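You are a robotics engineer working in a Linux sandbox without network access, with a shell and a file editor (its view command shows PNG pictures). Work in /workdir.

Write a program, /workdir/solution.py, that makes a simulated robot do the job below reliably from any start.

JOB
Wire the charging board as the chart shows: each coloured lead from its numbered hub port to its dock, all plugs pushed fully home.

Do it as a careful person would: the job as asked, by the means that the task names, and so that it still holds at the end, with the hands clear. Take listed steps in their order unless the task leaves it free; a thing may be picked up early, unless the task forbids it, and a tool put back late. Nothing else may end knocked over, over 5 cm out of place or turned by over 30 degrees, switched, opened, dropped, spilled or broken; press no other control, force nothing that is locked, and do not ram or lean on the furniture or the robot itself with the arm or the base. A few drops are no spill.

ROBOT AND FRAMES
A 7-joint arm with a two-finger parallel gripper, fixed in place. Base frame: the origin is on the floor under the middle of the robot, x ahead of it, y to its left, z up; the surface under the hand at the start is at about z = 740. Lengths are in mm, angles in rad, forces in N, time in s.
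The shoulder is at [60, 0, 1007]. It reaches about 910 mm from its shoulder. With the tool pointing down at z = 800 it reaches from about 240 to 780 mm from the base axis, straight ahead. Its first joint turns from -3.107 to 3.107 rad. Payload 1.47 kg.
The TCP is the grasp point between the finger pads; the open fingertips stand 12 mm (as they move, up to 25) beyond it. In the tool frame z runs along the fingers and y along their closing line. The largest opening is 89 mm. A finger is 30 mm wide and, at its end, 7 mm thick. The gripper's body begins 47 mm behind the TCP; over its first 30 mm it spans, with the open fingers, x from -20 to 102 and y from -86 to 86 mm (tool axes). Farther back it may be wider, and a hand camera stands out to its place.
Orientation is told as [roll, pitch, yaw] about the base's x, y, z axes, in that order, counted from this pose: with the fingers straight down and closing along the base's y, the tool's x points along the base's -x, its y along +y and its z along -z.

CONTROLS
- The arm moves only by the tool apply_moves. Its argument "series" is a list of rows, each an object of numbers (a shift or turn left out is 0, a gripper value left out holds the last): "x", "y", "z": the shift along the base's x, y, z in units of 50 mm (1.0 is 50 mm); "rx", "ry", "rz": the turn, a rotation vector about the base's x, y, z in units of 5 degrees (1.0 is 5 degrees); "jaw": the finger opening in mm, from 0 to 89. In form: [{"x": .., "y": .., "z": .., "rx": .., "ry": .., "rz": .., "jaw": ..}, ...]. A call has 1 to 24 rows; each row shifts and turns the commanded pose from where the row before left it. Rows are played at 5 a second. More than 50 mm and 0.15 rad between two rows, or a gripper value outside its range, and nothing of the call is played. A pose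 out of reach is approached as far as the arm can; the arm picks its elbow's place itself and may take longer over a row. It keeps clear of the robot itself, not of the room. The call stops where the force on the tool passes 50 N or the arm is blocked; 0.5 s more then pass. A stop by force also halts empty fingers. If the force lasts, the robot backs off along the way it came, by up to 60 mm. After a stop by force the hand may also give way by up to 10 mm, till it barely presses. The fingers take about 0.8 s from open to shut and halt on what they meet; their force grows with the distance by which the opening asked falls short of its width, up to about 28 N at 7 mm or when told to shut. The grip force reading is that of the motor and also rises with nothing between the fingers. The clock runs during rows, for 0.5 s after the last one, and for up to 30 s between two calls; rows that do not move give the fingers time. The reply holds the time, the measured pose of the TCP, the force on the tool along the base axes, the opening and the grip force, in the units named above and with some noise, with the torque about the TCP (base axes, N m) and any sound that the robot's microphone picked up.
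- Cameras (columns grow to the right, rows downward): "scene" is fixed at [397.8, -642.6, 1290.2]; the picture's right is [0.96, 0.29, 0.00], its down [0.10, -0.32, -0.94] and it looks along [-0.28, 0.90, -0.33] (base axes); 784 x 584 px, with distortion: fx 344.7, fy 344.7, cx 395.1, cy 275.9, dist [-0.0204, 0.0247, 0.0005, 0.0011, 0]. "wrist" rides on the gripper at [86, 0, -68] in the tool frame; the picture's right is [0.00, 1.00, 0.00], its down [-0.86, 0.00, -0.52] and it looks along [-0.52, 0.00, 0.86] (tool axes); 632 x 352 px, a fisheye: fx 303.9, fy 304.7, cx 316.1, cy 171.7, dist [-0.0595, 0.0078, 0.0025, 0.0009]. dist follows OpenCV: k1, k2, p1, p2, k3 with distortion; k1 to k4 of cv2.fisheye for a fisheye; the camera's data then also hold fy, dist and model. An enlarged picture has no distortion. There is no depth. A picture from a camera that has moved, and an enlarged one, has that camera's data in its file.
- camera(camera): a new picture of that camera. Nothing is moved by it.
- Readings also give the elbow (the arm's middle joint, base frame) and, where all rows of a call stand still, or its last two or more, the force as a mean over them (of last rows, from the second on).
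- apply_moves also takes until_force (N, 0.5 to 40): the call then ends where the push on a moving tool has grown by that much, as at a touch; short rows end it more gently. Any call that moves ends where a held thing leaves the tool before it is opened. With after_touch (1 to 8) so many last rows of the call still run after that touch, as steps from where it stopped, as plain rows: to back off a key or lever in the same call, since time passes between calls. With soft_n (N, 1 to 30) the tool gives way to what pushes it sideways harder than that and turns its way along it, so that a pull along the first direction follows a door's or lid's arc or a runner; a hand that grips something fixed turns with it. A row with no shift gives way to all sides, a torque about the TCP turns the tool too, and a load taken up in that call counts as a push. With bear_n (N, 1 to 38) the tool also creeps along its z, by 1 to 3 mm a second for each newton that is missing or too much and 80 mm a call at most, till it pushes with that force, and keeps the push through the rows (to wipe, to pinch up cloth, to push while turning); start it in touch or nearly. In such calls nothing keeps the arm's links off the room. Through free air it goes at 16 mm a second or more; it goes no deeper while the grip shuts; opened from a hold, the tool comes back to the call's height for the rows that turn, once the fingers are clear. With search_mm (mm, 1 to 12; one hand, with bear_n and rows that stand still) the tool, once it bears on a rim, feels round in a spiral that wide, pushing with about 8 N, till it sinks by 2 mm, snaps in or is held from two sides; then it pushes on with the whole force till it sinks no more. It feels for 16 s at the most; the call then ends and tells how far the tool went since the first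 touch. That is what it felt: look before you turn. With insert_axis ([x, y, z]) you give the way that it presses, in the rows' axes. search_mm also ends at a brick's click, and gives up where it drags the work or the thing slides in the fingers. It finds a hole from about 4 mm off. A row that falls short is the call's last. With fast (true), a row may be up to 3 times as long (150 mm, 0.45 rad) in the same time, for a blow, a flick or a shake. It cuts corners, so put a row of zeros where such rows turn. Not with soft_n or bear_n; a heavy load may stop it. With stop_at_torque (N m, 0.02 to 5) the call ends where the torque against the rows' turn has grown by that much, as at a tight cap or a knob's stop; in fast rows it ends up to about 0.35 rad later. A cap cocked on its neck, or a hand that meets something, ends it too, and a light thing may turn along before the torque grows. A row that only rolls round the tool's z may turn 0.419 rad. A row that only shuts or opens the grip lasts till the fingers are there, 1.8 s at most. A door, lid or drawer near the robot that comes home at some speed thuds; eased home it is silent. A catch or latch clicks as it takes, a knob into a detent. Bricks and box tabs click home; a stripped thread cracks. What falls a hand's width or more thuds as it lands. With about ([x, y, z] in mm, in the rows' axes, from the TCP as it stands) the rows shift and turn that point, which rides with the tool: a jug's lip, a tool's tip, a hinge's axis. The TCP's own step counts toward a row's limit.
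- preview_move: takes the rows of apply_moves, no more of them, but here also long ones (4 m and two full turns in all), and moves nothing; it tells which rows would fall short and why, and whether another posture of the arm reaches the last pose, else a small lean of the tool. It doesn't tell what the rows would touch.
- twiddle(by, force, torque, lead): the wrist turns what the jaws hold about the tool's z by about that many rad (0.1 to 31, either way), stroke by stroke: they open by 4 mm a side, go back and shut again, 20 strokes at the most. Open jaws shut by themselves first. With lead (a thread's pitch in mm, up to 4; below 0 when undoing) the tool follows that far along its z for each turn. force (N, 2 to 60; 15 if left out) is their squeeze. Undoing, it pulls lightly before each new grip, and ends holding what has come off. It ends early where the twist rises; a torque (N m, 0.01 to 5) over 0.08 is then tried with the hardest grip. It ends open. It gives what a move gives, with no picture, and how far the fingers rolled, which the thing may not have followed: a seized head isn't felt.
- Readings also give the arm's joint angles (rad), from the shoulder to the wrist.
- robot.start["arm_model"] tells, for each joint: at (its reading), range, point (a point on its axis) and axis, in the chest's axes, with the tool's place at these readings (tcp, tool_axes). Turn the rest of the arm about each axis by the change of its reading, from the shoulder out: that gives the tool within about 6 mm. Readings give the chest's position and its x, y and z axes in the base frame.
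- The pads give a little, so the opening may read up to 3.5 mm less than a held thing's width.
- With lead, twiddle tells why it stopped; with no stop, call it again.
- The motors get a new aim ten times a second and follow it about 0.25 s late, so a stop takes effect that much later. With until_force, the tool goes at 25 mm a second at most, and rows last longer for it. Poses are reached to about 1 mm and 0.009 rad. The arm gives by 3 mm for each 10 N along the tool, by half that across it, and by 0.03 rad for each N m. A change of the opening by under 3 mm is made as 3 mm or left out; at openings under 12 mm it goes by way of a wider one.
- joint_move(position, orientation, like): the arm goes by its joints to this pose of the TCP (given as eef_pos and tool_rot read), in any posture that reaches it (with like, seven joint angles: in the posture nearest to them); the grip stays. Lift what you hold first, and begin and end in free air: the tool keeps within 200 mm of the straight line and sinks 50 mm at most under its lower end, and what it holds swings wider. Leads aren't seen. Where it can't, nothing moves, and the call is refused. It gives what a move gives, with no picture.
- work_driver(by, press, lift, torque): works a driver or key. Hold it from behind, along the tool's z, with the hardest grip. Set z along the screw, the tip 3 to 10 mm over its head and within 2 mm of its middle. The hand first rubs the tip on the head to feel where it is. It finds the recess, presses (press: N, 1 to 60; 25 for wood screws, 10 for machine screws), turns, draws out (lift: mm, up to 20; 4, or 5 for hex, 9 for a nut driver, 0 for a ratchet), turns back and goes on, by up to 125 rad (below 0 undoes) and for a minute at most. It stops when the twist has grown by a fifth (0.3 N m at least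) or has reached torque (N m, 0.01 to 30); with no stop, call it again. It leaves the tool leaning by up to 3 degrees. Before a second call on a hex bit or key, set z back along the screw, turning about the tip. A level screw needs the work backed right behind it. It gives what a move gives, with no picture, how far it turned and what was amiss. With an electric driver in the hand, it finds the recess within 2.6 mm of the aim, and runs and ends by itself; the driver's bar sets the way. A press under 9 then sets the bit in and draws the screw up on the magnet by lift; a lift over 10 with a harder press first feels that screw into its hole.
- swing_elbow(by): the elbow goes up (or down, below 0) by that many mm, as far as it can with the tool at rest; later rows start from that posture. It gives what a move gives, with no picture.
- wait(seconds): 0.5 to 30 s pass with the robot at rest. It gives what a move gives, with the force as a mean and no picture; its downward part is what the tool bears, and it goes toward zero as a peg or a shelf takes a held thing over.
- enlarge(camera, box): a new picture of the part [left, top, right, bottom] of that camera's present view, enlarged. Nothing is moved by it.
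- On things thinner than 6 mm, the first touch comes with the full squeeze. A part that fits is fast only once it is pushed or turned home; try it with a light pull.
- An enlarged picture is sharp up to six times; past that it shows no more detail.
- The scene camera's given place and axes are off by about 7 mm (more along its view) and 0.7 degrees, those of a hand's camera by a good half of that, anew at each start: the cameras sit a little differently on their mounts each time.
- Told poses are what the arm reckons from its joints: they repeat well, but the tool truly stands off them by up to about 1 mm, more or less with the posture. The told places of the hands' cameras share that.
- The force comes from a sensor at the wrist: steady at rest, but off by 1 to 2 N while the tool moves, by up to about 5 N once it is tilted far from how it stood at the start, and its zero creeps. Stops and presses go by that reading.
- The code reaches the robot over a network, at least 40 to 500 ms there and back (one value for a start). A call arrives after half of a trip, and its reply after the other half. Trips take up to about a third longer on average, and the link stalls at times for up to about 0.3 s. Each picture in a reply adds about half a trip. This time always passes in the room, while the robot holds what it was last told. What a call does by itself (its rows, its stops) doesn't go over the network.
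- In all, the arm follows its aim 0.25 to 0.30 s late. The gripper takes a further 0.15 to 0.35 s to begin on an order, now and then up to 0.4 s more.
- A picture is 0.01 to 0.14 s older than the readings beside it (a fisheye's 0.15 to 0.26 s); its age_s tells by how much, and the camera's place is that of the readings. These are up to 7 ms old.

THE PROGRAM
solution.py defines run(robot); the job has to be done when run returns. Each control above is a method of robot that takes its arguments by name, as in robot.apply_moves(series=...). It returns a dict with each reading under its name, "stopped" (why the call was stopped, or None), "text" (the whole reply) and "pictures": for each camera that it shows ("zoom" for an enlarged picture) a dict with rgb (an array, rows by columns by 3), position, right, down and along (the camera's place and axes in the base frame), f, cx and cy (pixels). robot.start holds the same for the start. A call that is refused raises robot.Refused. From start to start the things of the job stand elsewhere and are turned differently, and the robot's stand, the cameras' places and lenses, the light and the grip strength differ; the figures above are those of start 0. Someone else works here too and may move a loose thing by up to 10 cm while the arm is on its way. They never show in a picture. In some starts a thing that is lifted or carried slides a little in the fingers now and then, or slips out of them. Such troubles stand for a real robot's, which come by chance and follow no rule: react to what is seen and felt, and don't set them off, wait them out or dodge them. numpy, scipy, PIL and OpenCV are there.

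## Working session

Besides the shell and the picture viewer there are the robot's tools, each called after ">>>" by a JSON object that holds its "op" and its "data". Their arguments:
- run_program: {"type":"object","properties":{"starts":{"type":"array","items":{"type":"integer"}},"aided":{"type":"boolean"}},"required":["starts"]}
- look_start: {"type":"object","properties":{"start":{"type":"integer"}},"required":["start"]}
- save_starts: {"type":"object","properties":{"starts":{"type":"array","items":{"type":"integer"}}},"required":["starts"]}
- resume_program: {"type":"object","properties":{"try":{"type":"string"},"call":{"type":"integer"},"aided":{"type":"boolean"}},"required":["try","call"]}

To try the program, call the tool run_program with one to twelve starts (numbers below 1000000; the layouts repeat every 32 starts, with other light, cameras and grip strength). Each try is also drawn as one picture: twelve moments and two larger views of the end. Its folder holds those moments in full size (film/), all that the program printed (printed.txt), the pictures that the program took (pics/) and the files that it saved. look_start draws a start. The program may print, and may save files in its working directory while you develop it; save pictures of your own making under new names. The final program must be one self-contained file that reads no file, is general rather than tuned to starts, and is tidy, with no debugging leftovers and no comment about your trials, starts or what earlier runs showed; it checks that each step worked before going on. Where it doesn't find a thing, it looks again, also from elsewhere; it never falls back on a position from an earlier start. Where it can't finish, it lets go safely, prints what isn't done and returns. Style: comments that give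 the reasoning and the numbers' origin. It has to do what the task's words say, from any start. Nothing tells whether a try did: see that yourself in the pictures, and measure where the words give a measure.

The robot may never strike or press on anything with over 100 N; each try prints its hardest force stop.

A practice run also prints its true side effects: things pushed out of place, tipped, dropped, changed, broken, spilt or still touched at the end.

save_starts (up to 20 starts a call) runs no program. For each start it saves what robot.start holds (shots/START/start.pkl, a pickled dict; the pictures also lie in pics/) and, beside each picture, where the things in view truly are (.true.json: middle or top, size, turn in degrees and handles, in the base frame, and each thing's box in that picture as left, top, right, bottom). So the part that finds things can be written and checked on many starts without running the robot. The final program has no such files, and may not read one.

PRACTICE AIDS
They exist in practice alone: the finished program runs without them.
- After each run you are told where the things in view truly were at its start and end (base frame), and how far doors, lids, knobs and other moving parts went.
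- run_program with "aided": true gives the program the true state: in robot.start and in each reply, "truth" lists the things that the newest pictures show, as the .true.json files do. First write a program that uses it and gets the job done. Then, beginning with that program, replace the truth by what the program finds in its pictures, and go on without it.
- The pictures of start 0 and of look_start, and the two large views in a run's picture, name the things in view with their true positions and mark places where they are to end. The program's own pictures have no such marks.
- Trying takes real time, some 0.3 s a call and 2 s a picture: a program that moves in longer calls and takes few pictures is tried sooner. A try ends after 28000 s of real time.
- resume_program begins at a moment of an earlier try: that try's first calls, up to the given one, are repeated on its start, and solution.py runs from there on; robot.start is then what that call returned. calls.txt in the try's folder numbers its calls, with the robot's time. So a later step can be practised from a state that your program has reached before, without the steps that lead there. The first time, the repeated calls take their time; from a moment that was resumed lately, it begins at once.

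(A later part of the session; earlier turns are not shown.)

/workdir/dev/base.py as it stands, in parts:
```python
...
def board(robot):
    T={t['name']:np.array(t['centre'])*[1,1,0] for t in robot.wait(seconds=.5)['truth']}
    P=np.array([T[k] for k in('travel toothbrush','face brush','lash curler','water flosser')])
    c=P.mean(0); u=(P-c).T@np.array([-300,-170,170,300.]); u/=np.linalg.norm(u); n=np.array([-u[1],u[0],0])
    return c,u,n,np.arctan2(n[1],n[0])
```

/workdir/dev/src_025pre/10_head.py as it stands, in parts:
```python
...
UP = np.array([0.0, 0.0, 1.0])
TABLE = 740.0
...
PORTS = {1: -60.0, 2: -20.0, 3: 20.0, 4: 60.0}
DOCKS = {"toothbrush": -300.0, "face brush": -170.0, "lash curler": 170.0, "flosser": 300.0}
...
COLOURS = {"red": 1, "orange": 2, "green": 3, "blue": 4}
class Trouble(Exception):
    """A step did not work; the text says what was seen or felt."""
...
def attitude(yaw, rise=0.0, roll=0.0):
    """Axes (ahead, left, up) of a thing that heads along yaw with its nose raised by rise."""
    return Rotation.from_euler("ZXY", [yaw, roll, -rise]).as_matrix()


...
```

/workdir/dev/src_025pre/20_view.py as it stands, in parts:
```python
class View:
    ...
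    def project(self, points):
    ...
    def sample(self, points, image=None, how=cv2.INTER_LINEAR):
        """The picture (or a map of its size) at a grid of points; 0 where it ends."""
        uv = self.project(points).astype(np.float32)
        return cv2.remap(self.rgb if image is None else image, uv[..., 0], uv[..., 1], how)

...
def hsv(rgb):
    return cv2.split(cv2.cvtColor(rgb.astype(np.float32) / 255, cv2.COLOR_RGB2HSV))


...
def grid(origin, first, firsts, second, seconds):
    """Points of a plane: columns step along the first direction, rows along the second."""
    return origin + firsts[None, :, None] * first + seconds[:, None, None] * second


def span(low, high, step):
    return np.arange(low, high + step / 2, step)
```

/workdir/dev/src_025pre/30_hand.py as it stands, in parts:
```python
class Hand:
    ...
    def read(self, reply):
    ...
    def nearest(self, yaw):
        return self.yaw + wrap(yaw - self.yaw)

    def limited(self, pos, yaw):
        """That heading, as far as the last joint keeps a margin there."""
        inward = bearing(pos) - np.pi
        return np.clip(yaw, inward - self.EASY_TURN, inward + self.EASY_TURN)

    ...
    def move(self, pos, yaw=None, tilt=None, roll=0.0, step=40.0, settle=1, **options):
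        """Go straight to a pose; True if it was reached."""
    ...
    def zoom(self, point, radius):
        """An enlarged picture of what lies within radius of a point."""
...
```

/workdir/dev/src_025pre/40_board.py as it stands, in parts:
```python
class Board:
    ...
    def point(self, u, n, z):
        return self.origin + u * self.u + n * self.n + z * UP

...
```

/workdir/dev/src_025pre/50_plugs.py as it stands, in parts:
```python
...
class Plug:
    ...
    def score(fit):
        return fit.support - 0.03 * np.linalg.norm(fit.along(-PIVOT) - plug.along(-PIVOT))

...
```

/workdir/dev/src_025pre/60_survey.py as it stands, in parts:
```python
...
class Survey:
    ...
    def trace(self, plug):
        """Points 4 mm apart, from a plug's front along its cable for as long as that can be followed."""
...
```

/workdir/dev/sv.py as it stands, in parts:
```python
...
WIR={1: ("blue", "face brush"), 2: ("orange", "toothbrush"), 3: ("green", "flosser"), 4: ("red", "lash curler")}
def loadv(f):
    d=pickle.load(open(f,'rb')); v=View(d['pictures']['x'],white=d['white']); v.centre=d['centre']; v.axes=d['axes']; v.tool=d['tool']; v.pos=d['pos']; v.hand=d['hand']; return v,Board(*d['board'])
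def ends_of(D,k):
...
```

View /workdir/dev/v.jpg

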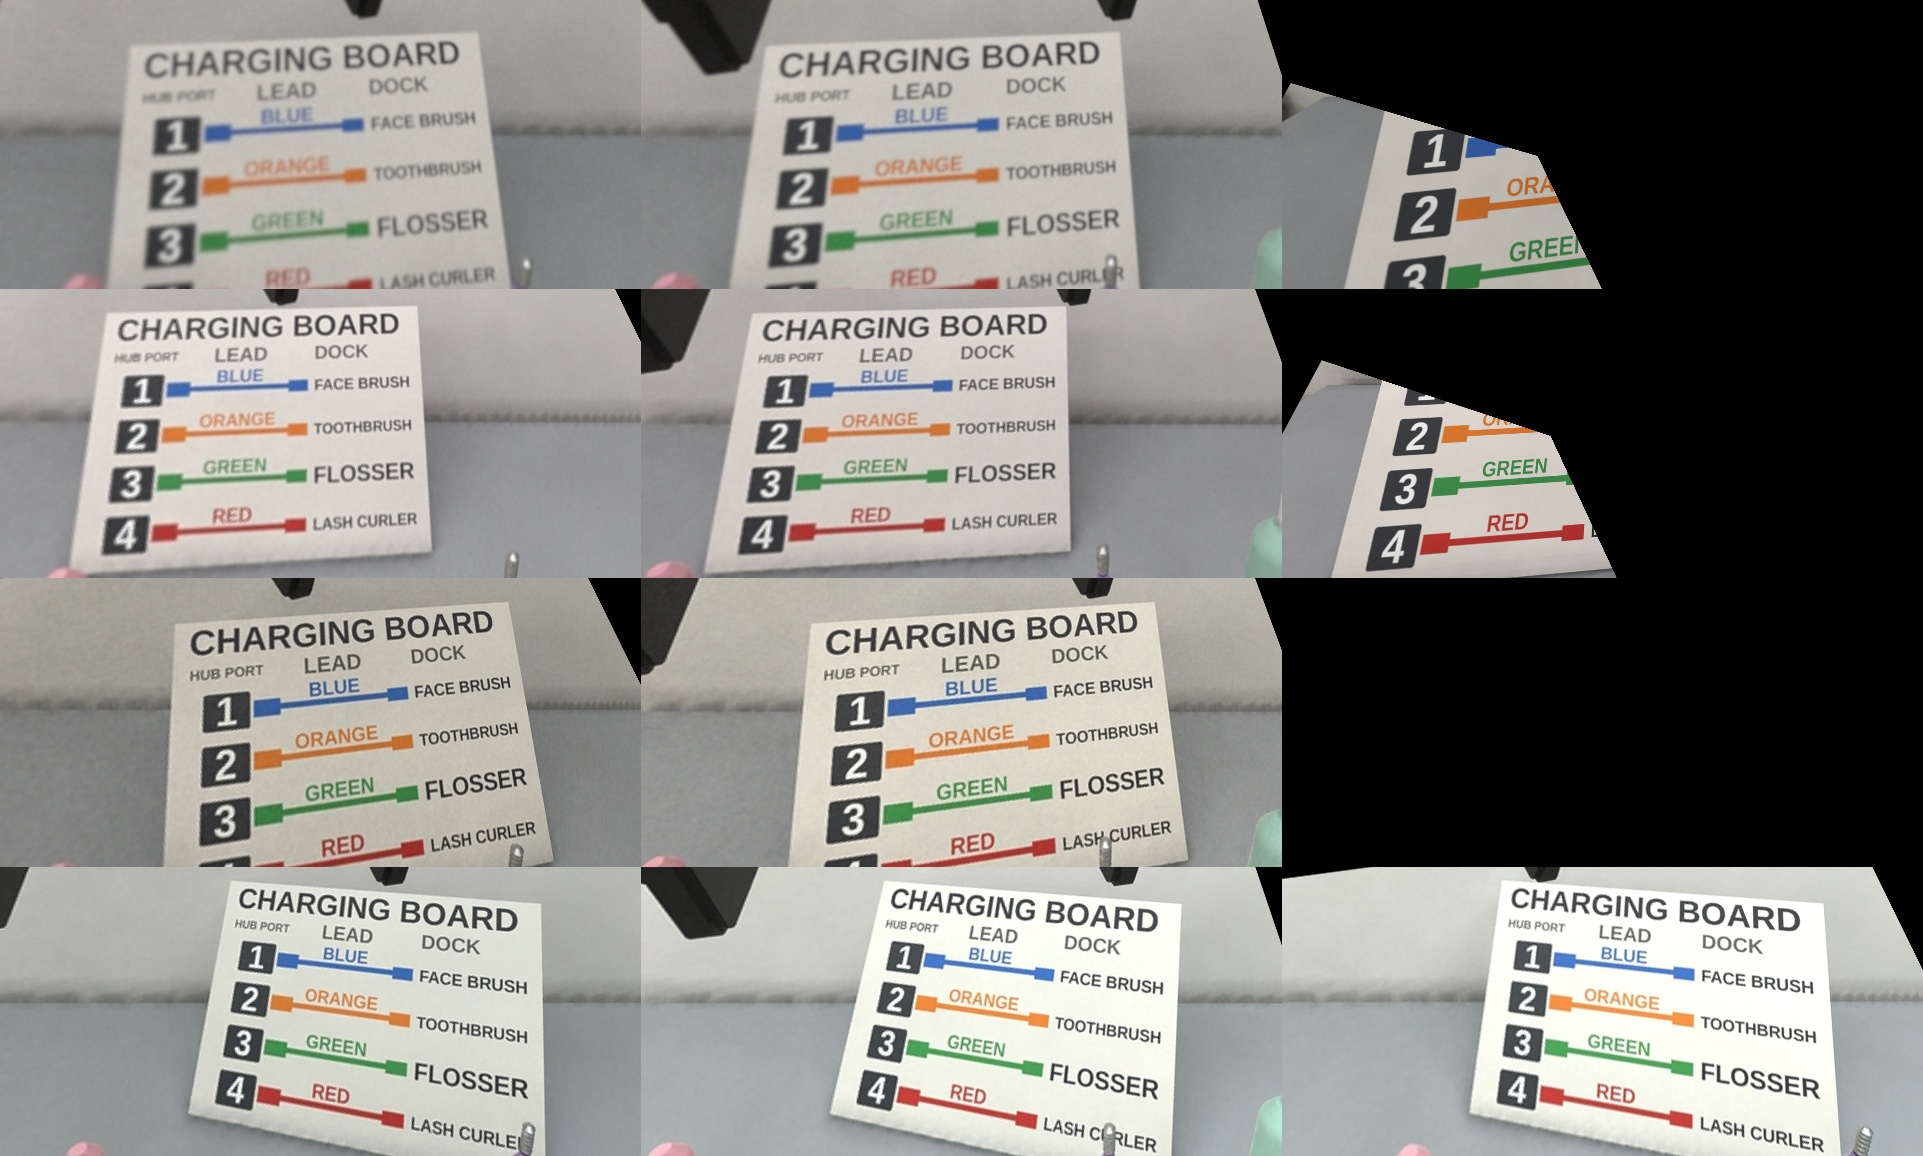

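```bash
cd /workdir; python3 -c "import cv2;print(cv2.__version__)"; cat > dev/src/47_chart.py <<'EOF'


def lettering(text):
    """The text in bold capitals without serifs, light on dark and cropped to its ink."""
    def word(letters):
        sheet = cv2.putText(np.zeros((100, 600), np.uint8), letters, (20, 70), cv2.FONT_HERSHEY_SIMPLEX, 2, 255, 8)
        left, top, width, height = cv2.boundingRect(sheet)
        return cv2.resize(sheet[top:top + height, left - 16:left + width], (width + 16, 50))

    return np.hstack([word(letters) for letters in text.upper().split()])[:, 16:].astype(np.float32)


def read_cell(ink, choices, widths, heights):
    """Which of the choices is printed in a cell, in lettering of one of these sizes (pixels)."""
    def likeness(choice):
        pattern = lettering(str(choice))
        return max(cv2.matchTemplate(ink, cv2.GaussianBlur(np.pad(cv2.resize(pattern, size, interpolation=cv2.INTER_AREA), PAD), (0, 0), BLUR),
                                     cv2.TM_CCOEFF_NORMED).max() for size in product(widths, heights))

    return {choice: likeness(choice) for choice in choices}


def chart_rows(view, board):
    down = -(UP * np.cos(LEAN) + board.n * np.sin(LEAN))
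    plane = grid(board.point(0, 255, TABLE + 130), board.u, span(-450, 450, 1), down, span(-200, 260, 1))
    colours = view.sample(plane, view.colours, cv2.INTER_NEAREST)
    bars = {}
    for colour, number in COLOURS.items():
        _, labels, stats, _ = cv2.connectedComponentsWithStats((colours == number).astype(np.uint8))
        stats[0] = 0
        longest = stats[:, cv2.CC_STAT_WIDTH].argmax()
        if stats[longest, cv2.CC_STAT_WIDTH] < 100:
            raise Trouble(f"the chart's {colour} line is not to be seen")
        bar = np.argwhere(labels == longest)[:, ::-1]
        bars[colour] = np.array([bar[abs(bar[:, 0] - x) < 20].mean(axis=0) for x in (bar[:, 0].min(), bar[:, 0].max())])
    order = sorted(bars, key=lambda colour: bars[colour][0, 1])
    seen = np.concatenate([bars[colour] for colour in order])
    drawn = np.array([(x, 30 + 60 * row) for row in range(4) for x in (90, 250)], float)
    warp = cv2.findHomography(seen, drawn)[0]
    miss=abs(cv2.perspectiveTransform(seen[None],warp)[0]-drawn).max()
    sheet = cv2.warpPerspective(view.sample(plane).mean(axis=-1, dtype=np.float32), warp, (400, 240))
    return order, sheet, miss
EOF
cat > dev/t_chart.py <<'EOF'
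exec(open('dev/sv.py').read().split("if __name__")[0])
LEAN=0.55;PAD=0;BLUR=0.8
ims=[]
for s in range(12):
  for k in range(2):
    v,b=loadv(f'runs/025_start{s}/00c{k}.pkl')
    o,sheet,miss=chart_rows(v,b); print(s,k,o,round(miss,1)); ims.append(sheet)
ims[-1]=np.zeros((240,400),np.float32)
for i,t in enumerate(DOCKS): ims[-1][i*55:i*55+50,:300]=cv2.resize(lettering(t),(300,50)); ims[-1][i*55:i*55+50,330:365]=cv2.resize(lettering(str(i+1)),(35,50))
cv2.imwrite('dev/v.jpg',np.vstack([np.hstack(ims[i:i+4]) for i in range(0,24,4)]))
EOF
python3 dev/t_chart.py | awk '{printf "%s ", $NF}'
```

```text
4.12.0Traceback (most recent call last):
  File "/workdir/dev/t_chart.py", line 7, in <module>
    o,sheet,miss=chart_rows(v,b); print(s,k,o,round(miss,1)); ims.append(sheet)
                 ~~~~~~~~~~^^^^^
  File "<string>", line 33, in chart_rows
Trouble: the chart's green line is not to be seen
```

View /workdir/dev/v.jpg

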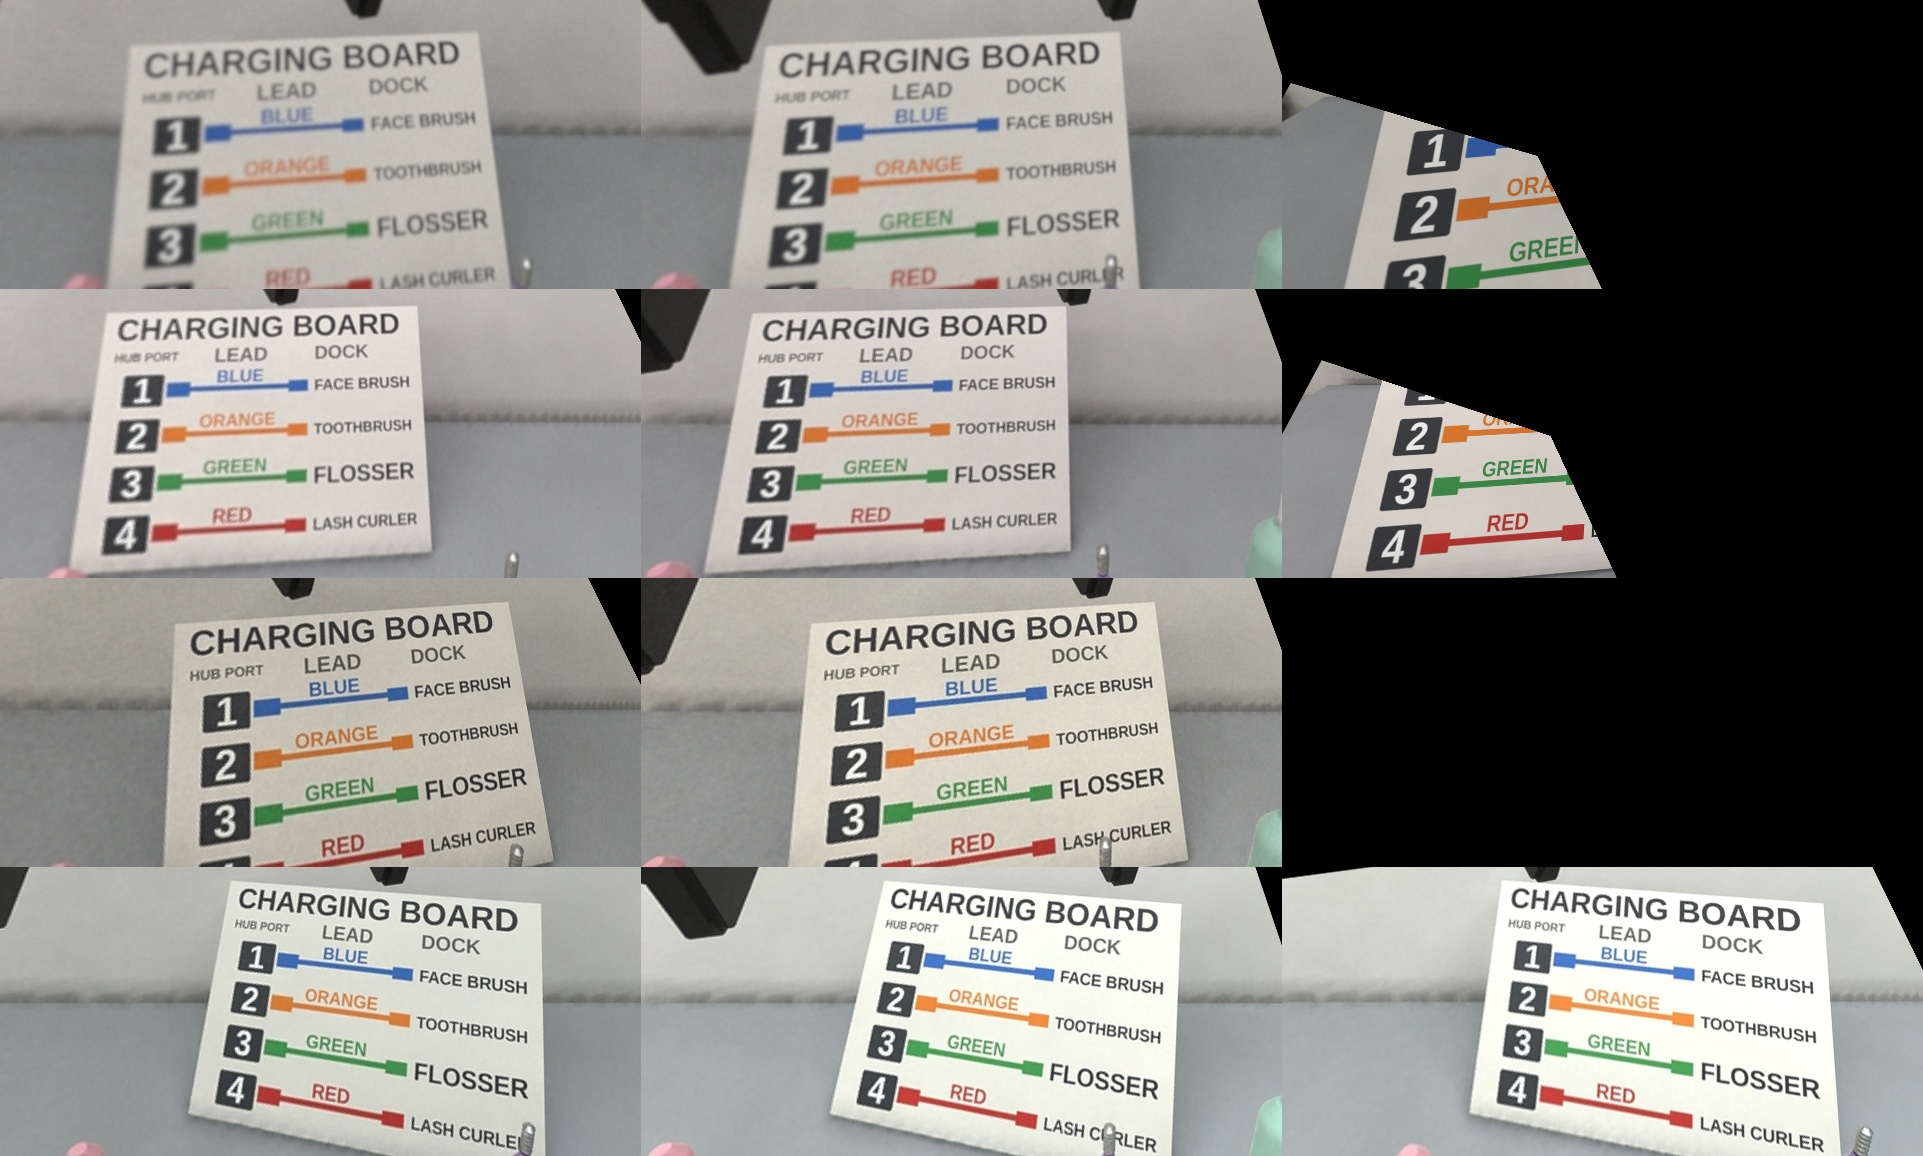

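```bash
cd /workdir; cat > dev/t_chart1.py <<'EOF'
exec(open('dev/sv.py').read().split("if __name__")[0])
LEAN=0.55
ims=[]
for s in range(12):
    v,board=loadv(f'runs/025_start{s}/00c0.pkl')
    down = -(UP * np.cos(LEAN) + board.n * np.sin(LEAN))
    plane = grid(board.point(0, 255, TABLE + 130), board.u, span(-450, 450, 1), down, span(-200, 260, 1))
    rgb=v.sample(plane)/v.white; h,sa,va=hsv(rgb); h=(h+60)%360-60
    out=[]
    for c,(lo,hi) in dict(r=(-10,10),o=(12,40),g=(100,145),b=(200,235)).items():
        m=(h>lo)&(h<hi)&(sa>0.35)&(va>.3); out.append(f'{c} {np.percentile(h[m],[5,50,95]).round()} {np.percentile(sa[m],[50,95]).round(2)*100}')
    print(s,*out)
    im=rgb.copy(); im[sa<0.2]*=0.3
    ims.append(cv2.resize(im[:,:,::-1],None,fx=.5,fy=.5,interpolation=cv2.INTER_AREA))
cv2.imwrite('dev/v.jpg',np.vstack([np.hstack(ims[i:i+4]) for i in range(0,12,4)]))
EOF
python3 dev/t_chart1.py
```

```text
Traceback (most recent call last):
  File "/workdir/dev/t_chart1.py", line 8, in <module>
    rgb=v.sample(plane)/v.white; h,sa,va=hsv(rgb); h=(h+60)%360-60
                        ^^^^^^^
AttributeError: 'View' object has no attribute 'white'
```

View /workdir/dev/v.jpg

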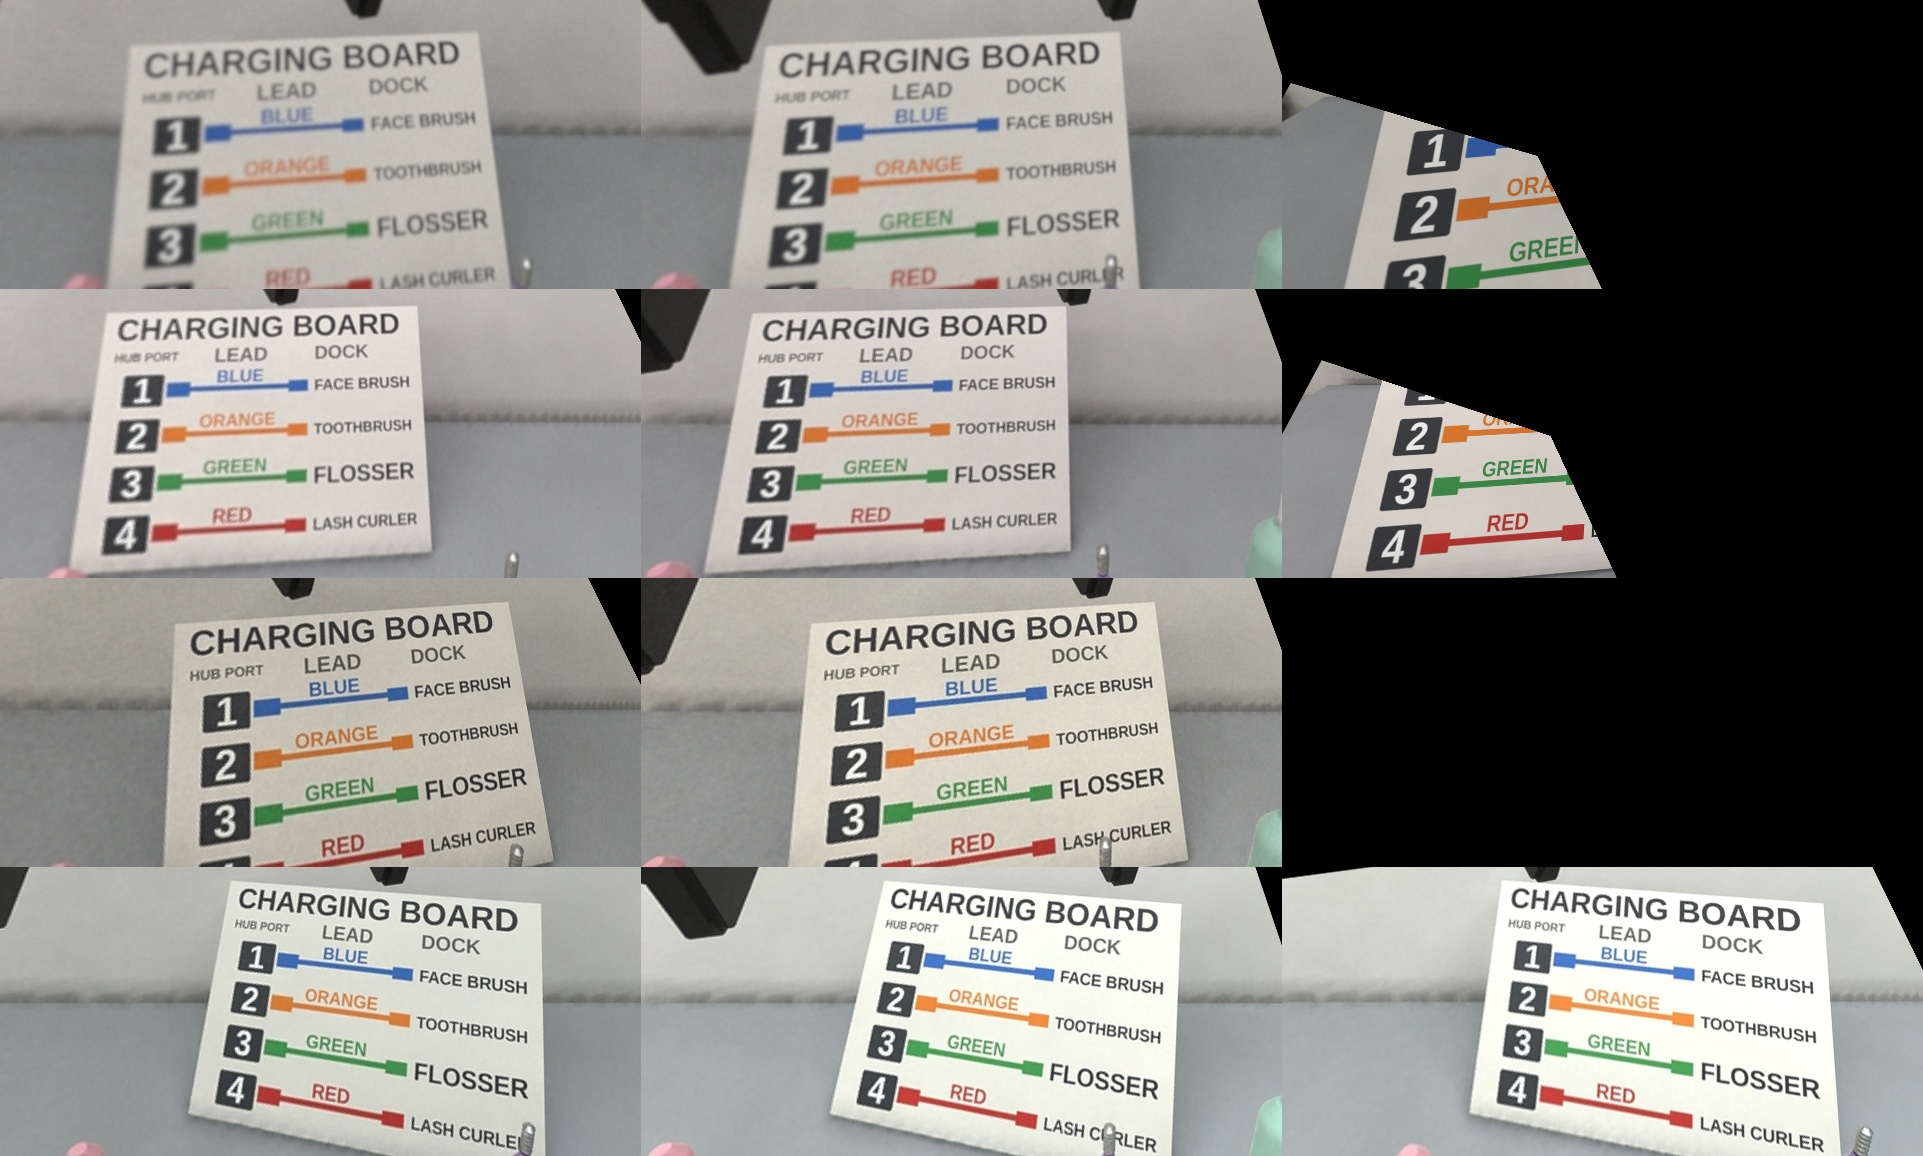

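```bash
cd /workdir; sed -i "s/v.pos=d\['pos'\];/v.pos=d['pos']; v.white=d['white'];/" dev/sv.py; python3 dev/t_chart1.py
```

```text
0 r [2. 5. 8.] [45. 72.] o [20. 34. 37.] [46. 72.] g [121. 125. 128.] [47. 53.] b [218. 219. 222.] [56. 64.]
1 r [2. 4. 8.] [54. 72.] o [22. 33. 36.] [47. 72.] g [116. 124. 128.] [46. 53.] b [217. 220. 222.] [49. 65.]
2 r [2. 5. 9.] [64. 73.] o [23. 34. 36.] [49. 75.] g [111. 118. 126.] [43. 53.] b [218. 220. 222.] [54. 65.]
3 r [2. 4. 7.] [53. 71.] o [23. 34. 36.] [47. 72.] g [120. 125. 127.] [47. 52.] b [218. 220. 221.] [49. 63.]
4 r [2. 4. 7.] [56. 73.] o [22. 34. 36.] [47. 75.] g [120. 126. 128.] [49. 54.] b [218. 220. 222.] [49. 65.]
5 r [1. 4. 8.] [66. 74.] o [24. 33. 37.] [48. 76.] g [117. 124. 129.] [47. 55.] b [217. 218. 219.] [59. 65.]
6 r [2. 4. 8.] [62. 73.] o [23. 34. 36.] [47. 74.] g [117. 122. 127.] [43. 54.] b [217. 219. 221.] [53. 65.]
7 r [2. 5. 9.] [66. 76.] o [24. 34. 38.] [49. 76.] g [113. 119. 127.] [46. 54.] b [217. 219. 221.] [57. 67.]
8 r [2. 4. 7.] [61. 72.] o [23. 34. 36.] [48. 74.] g [121. 124. 128.] [45. 53.] b [218. 219. 220.] [56. 65.]
9 r [2. 5. 8.] [65. 75.] o [23. 33. 37.] [49. 77.] g [114. 121. 128.] [45. 54.] b [218. 219. 221.] [58. 66.]
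10 r [2. 5. 9.] [68. 75.] o [25. 34. 37.] [48. 76.] g [118. 124. 128.] [50. 55.] b [216. 217. 218.] [61. 66.]
11 r [2. 4. 8.] [64. 73.] o [24. 34. 37.] [47. 75.] g [121. 125. 128.] [47. 54.] b [217. 218. 219.] [58. 64.][ WARN:0@1.706] global loadsave.cpp:1063 imwrite_ Unsupported depth image for selected encoder is fallbacked to CV_8U.
```

View /workdir/dev/v.jpg

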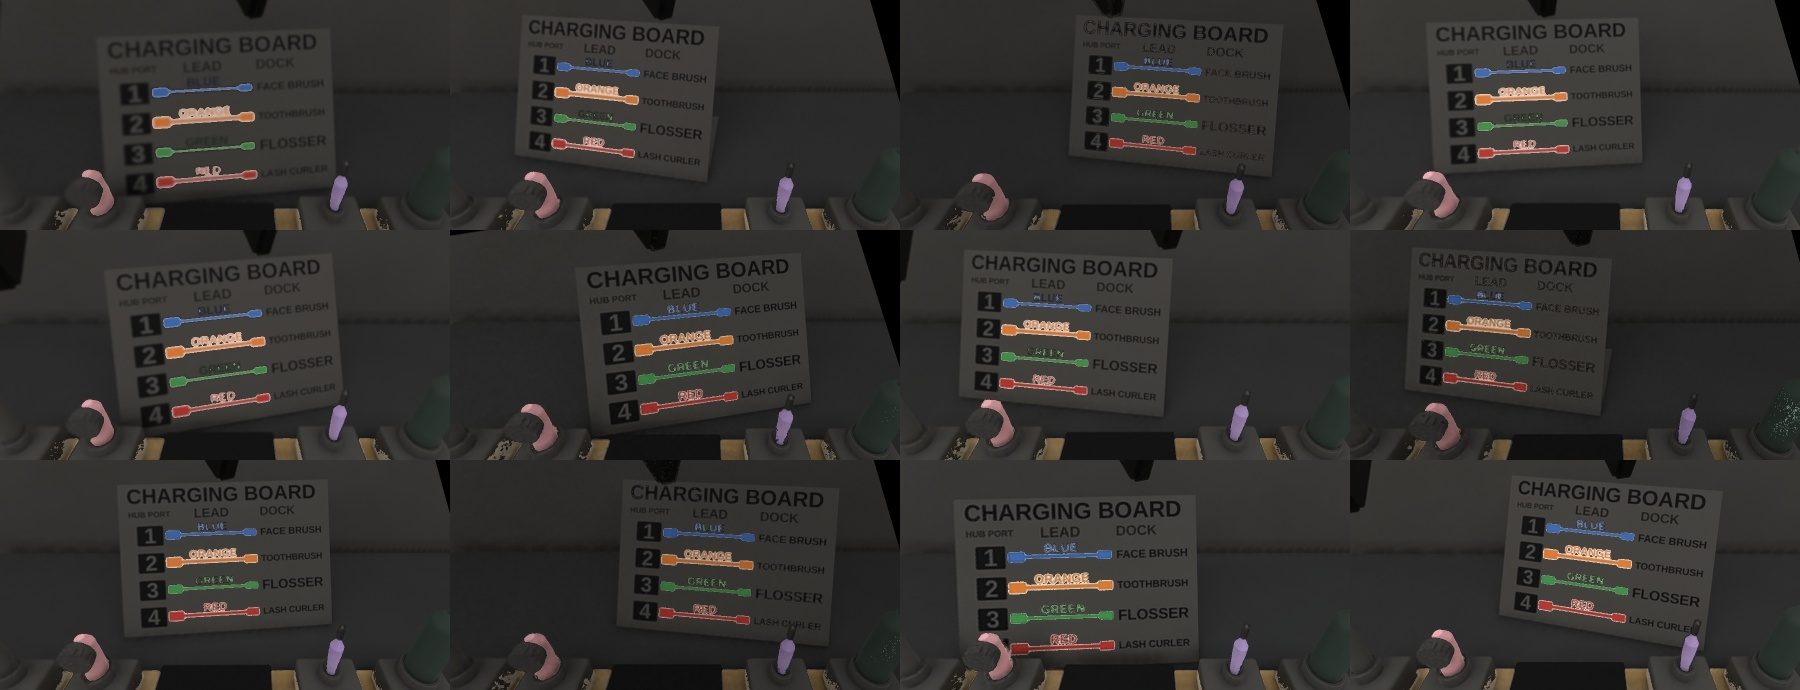

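```bash
cd /workdir; cat > dev/src/47_chart.py <<'EOF'


def chart_symbols(view, board):
    """For each colour, top row first, the two plugs drawn at the ends of its line, as points on the chart's likely plane."""
    plane = grid(board.point(0, 250, TABLE + 130), board.u, span(-450, 450, 2), -attitude(board.yaw, 1.0)[:, 0], span(-250, 300, 2))
    symbols = {}
    for colour, number in COLOURS.items():
        strength = view.sample(plane, (view.chroma * (view.colours == number)).astype(np.float32))
        strength = cv2.GaussianBlur(strength, (0, 0), 4)
        peaks = []
        for _ in range(2):
            peaks.append(cv2.minMaxLoc(strength)[3])
            cv2.circle(strength, peaks[-1], 50, 0, -1)
        symbols[colour] = np.array([plane[row, column] for column, row in sorted(peaks)])
    return dict(sorted(symbols.items(), key=lambda item: -item[1][0, 2]))


def chart_rows(view, symbols):
    seen = view.project(np.concatenate(list(symbols.values())))
    drawn = np.array([(x, 30 + 60 * row) for row in range(4) for x in (90, 250)], float)
    warp = cv2.findHomography(seen, drawn)[0]
    miss = abs(cv2.perspectiveTransform(seen[None], warp)[0] - drawn).max()
    return cv2.warpPerspective(view.rgb.mean(axis=-1, dtype=np.float32), warp, (400, 240)), miss


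def lettering(text):
    """The text in bold capitals without serifs, light on dark and cropped to its ink."""
    def word(letters):
        sheet = cv2.putText(np.zeros((100, 600), np.uint8), letters, (30, 70), cv2.FONT_HERSHEY_SIMPLEX, 2, 255, THICK)
        left, top, width, height = cv2.boundingRect(sheet)
        return cv2.resize(sheet[top:top + height, left - SP:left + width], (width + SP, 50))

    return np.hstack([word(letters) for letters in text.upper().split()])[:, SP:].astype(np.float32)


def likeness(cell, text, sizes):
    patterns = (cv2.resize(lettering(text), size, interpolation=cv2.INTER_AREA) for size in sizes)
    return max(cv2.matchTemplate(cell, cv2.GaussianBlur(np.pad(pattern, PAD), (0, 0), BLUR), cv2.TM_CCOEFF_NORMED).max() for pattern in patterns)
EOF
cat > dev/t_chart.py <<'EOF'
exec(open('dev/sv.py').read().split("if __name__")[0])
np.set_printoptions(precision=2)
THICK=8;SP=20;PAD=0;BLUR=0.8
ims=[]
for s in range(12):
  for k in range(2):
    v,b=loadv(f'runs/025_start{s}/00c{k}.pkl')
    sy=chart_symbols(v,b); sheet,miss=chart_rows(v,sy); print(''.join(c[0] for c in sy),round(miss,1),end='; '); ims.append(sheet)
print()
def margin(S):
    t=sorted(((sum(S[i,j] for i,j in enumerate(p)),p) for p in permutations(range(4))),reverse=True)
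    return t[0][0]-t[1][0] if t[0][1]==(0,1,2,3) else np.trace(S)-t[0][0]
names=[WIR[i][1] for i in (1,2,3,4)]
for THICK,SP,PAD,BLUR in [(8,20,0,.8),(7,20,0,1.2),(8,20,2,1),(8,24,0,1.2),(8,20,0,1.6)]:
    A=[np.array([[likeness(-im[60*r+10:60*r+50,260:],t,list(product(range(112,130,2),(12,14,16,19)))) for t in names] for r in range(4)]) for im in ims]
    D=[np.array([[likeness(im[60*r+8:60*r+52,25:65],t,list(product((18,21),(30,34)))) for t in '1234'] for r in range(4)]) for im in ims]
    print(THICK,SP,PAD,BLUR,np.sort([margin(a) for a in A])[[0,1,2,12]],np.sort([margin(a) for a in D])[[0,1,2,12]])
print(np.hstack([np.mean(A,0),np.mean(D,0)]))
ims=ims[::2]; ims[-1]=np.zeros((240,400),np.float32)
for i,t in enumerate(names): ims[-1][i*55:i*55+50,:300]=cv2.resize(lettering(t),(300,50)); ims[-1][i*55:i*55+50,330:365]=cv2.resize(lettering(str(i+1)),(35,50))
cv2.imwrite('dev/v.jpg',np.vstack([np.hstack(ims[i:i+4]) for i in range(0,12,4)]).astype(np.uint8))
EOF
python3 dev/t_chart.py
```

```text
bogr 1.0; bogr 0.7; bogr 0.8; bogr 1.0; bogr 1.0; bogr 0.8; bogr 1.0; bogr 0.9; bogr 0.8; bogr 0.8; bogr 1.3; bogr 0.7; bogr 1.1; bogr 0.7; bogr 1.0; bogr 0.9; bogr 0.9; bogr 0.6; bogr 0.7; bogr 0.9; bogr 0.9; bogr 0.9; bogr 0.7; bogr 1.1; 
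8 20 0 0.8 [-0.18 -0.17 -0.14 -0.08] [0.07 0.28 0.31 0.36]
7 20 0 1.2 [-0.14 -0.11 -0.11 -0.06] [0.04 0.28 0.31 0.36]
8 20 2 1 [-0.05 -0.04 -0.04 -0.  ] [0.2  0.22 0.22 0.28]
8 24 0 1.2 [-0.14 -0.14 -0.11 -0.08] [0.04 0.28 0.31 0.36]
8 20 0 1.6 [-0.15 -0.13 -0.13 -0.04] [0.02 0.26 0.29 0.35]
[[0.3  0.28 0.28 0.23 0.86 0.57 0.67 0.64]
 [0.32 0.27 0.23 0.22 0.56 0.89 0.48 0.52]
 [0.34 0.27 0.44 0.32 0.58 0.59 0.73 0.56]
 [0.27 0.25 0.34 0.28 0.52 0.51 0.4  0.69]]
```

View /workdir/dev/v.jpg

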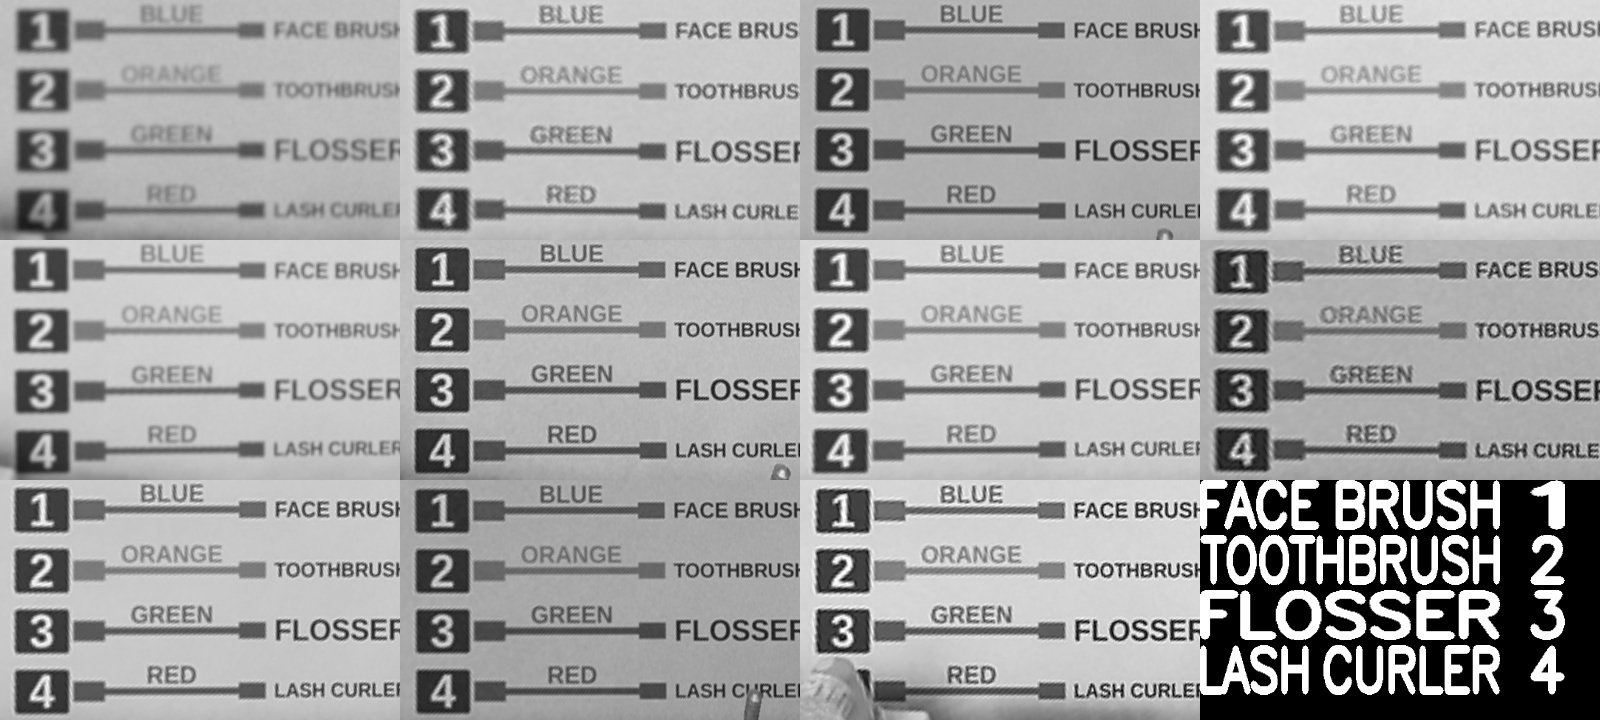

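```bash
cd /workdir; sed -i 's/warp, (400, 240))/warp, (420, 240))/' dev/src/47_chart.py; sed -i 's/range(112,130,2),(12,14,16,19)/range(126,142,2),(13,15,17,20)/; s/np.zeros((240,400)/np.zeros((240,420)/; s/25:65\],t,list(product((18,21),(30,34)))/18:66],t,list(product((22,25),(30,33)))/; s/260:\]/266:]/' dev/t_chart.py; python3 dev/t_chart.py | tail -9
```

```text
8 20 0 0.8 [0.77 0.78 0.79 0.89] [-0.1   0.28  0.29  0.32]
7 20 0 1.2 [0.78 0.78 0.79 0.87] [-0.11  0.27  0.29  0.32]
8 20 2 1 [0.59 0.6  0.6  0.66] [0.12 0.22 0.22 0.26]
8 24 0 1.2 [0.78 0.78 0.79 0.85] [-0.11  0.27  0.29  0.32]
8 20 0 1.6 [0.74 0.74 0.74 0.8 ] [-0.12  0.26  0.27  0.31]
[[0.76 0.43 0.18 0.21 0.79 0.56 0.62 0.66]
 [0.26 0.73 0.22 0.22 0.61 0.92 0.48 0.55]
 [0.28 0.25 0.84 0.21 0.6  0.62 0.73 0.62]
 [0.26 0.23 0.24 0.78 0.55 0.4  0.41 0.77]]
```

```bash
cd /workdir; cat > dev/src/47_chart.py <<'EOF'


def read_chart(hand, board):
    """The wiring that the chart behind the board shows, as rows of (port, colour, dock)."""
    hand.move(board.point(0, -170, TABLE + 330))
    for u, n in ((0, -50), (130, -40), (-130, -40), (60, 0), (-60, 0), (220, -40), (-220, -40)):
        lookout = board.point(u, n, TABLE + 430)
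        hand.move(lookout, hand.limited(lookout, hand.nearest(board.yaw + u / 400)), 0.42, settle=4)
        try:
            symbols = chart_symbols(hand.zoom(board.point(0, 250, TABLE + 110), 450), board)
            view = hand.zoom(np.mean(list(symbols.values()), axis=(0, 1)) + 40 * board.u, 260)
            return chart_rows(view, chart_symbols(view, board))
        except Trouble as trouble:
            print(trouble)
    raise Trouble("the chart could not be read")


def chart_symbols(view, board):
    """For each colour, top row first, the two plugs drawn at the ends of its line."""
    downward = -attitude(board.yaw, 1.0)[:, 0]
    plane = grid(board.point(0, 250, TABLE + 130), board.u, span(-450, 450, 2), downward, span(-250, 320, 2))
    symbols = {}
    for colour, number in COLOURS.items():
        strength = view.sample(plane, (view.chroma * (view.colours == number)).astype(np.float32))
        strength = cv2.GaussianBlur(strength, (0, 0), 4)
        peaks = []
        for _ in range(2):
            peaks.append(cv2.minMaxLoc(strength)[3])
            cv2.circle(strength, peaks[-1], 50, 0, -1)
        symbols[colour] = np.array([plane[row, column] for column, row in sorted(peaks)])
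    return dict(sorted(symbols.items(), key=lambda item: -item[1][0, 2]))


def chart_rows(view, symbols):
    """Straighten the chart by its symbols, and read the number before each line and the name after it."""
    seen = view.project(np.concatenate(list(symbols.values())))
    drawn = np.array([(x, 30 + 60 * row) for row in range(len(symbols)) for x in (90, 250)], float)
    warp, _ = cv2.findHomography(seen, drawn)
    if warp is None or abs(cv2.perspectiveTransform(seen[None], warp)[0] - drawn).max() > 3:
        raise Trouble("the chart's four lines are not all to be seen")
    rows = np.split(cv2.warpPerspective(view.rgb.mean(axis=-1, dtype=np.float32), warp, (420, 240)), 4)
    ports = read_column([row[8:52, 18:66] for row in rows], PORTS, (20, 23, 26), (30, 33))
    docks = read_column([-row[10:50, 266:] for row in rows], DOCKS, range(124, 144, 2), (13, 15, 17, 20))
    return list(zip(ports, symbols, docks))


def read_column(cells, texts, widths, heights):
    """The order in which the texts stand in the cells, in light letters of one of these sizes."""
    def likeness(cell, text):
        patterns = (cv2.resize(lettering(str(text)), size, interpolation=cv2.INTER_AREA) for size in product(widths, heights))
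        return max(cv2.matchTemplate(cell, cv2.GaussianBlur(pattern, (0, 0), 1), cv2.TM_CCOEFF_NORMED).max() for pattern in patterns)

    scores = [{text: max(likeness(cell, text), FLOOR) for text in texts} for cell in cells]
    totals = {order: sum(score[text] for score, text in zip(scores, order)) for order in permutations(texts)}
    second, best = sorted(totals, key=totals.get)[-2:]
    log('  column', best, f'{totals[best] - totals[second]:.2f}', [round(float(s[t]), 2) for s, t in zip(scores, best)]) #DEV
    if totals[best] - totals[second] < 0.12:
        raise Trouble("the chart's lettering is not clear")
    return best


def lettering(text):
    """The text in bold capitals, light on dark and cropped to its ink."""
    font, space = cv2.FONT_HERSHEY_COMPLEX if text.isdigit() else cv2.FONT_HERSHEY_SIMPLEX, 20
    words = []
    for word in text.upper().split():
        sheet = cv2.putText(np.zeros((100, 600), np.uint8), word, (30, 70), font, 2, 255, 7)
        left, top, width, height = cv2.boundingRect(sheet)
        words.append(cv2.resize(sheet[top:top + height, left - space:left + width], (space + width, 50)))
    return np.hstack(words)[:, space:].astype(np.float32)


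FLOOR=0.6
EOF
cat > dev/t_chart.py <<'EOF'
exec(open('dev/sv.py').read().split("if __name__")[0])
exec(open('dev/src/47_chart.py').read().replace("    totals = {","    ALL.append([[s[t] for t in texts] for s in scores])\n    totals = {")); ALL=[]; FLOOR=float(sys.argv[1])
np.set_printoptions(precision=2)
def log(*a): print(a[2],end=' ')
for s in range(12):
  for k in range(2):
    v,b=loadv(f'runs/025_start{s}/00c{k}.pkl')
    try: print({p:(c,d) for p,c,d in chart_rows(v,chart_symbols(v,b))}==WIR,end='; ')
    except Trouble as t: print(t)
print(); print(np.hstack([np.mean(ALL[::2],0),ALL[40]]))
EOF
python3 dev/t_chart.py 0;python3 dev/t_chart.py 0.6 | head -1
```

```text
0.38 0.84 True; 0.37 0.86 True; 0.39 0.77 True; 0.30 0.89 True; 0.34 0.82 True; 0.33 0.78 True; 0.39 0.82 True; 0.39 0.81 True; 0.32 0.93 True; 0.32 0.90 True; 0.30 0.82 True; 0.33 0.76 True; 0.30 0.91 True; 0.36 0.79 True; 0.35 0.73 True; 0.37 0.77 True; 0.31 0.86 True; 0.34 0.76 True; 0.33 0.83 True; 0.37 0.77 True; 0.17 0.86 True; 0.11 the chart's lettering is not clear
0.28 0.84 True; 0.34 0.83 True; 
[[0.89 0.3  0.48 0.62 0.89 0.27 0.51 0.63]
 [0.6  0.7  0.46 0.53 0.52 0.74 0.5  0.5 ]
 [0.63 0.59 0.77 0.59 0.61 0.63 0.81 0.53]
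 [0.66 0.3  0.37 0.71 0.32 0.38 0.26 0.3 ]]
0.24 0.33 True; 0.27 0.40 True; 0.35 0.43 True; 0.30 0.37 True; 0.32 0.42 True; 0.32 0.40 True; 0.35 0.48 True; 0.32 0.46 True; 0.31 0.43 True; 0.32 0.38 True; 0.28 0.37 True; 0.31 0.36 True; 0.30 0.42 True; 0.36 0.42 True; 0.33 0.42 True; 0.32 0.44 True; 0.31 0.40 True; 0.31 0.42 True; 0.31 0.36 True; 0.33 0.44 True; 0.14 0.42 True; 0.12 0.34 True; 0.28 0.38 True; 0.32 0.39 True; 
```

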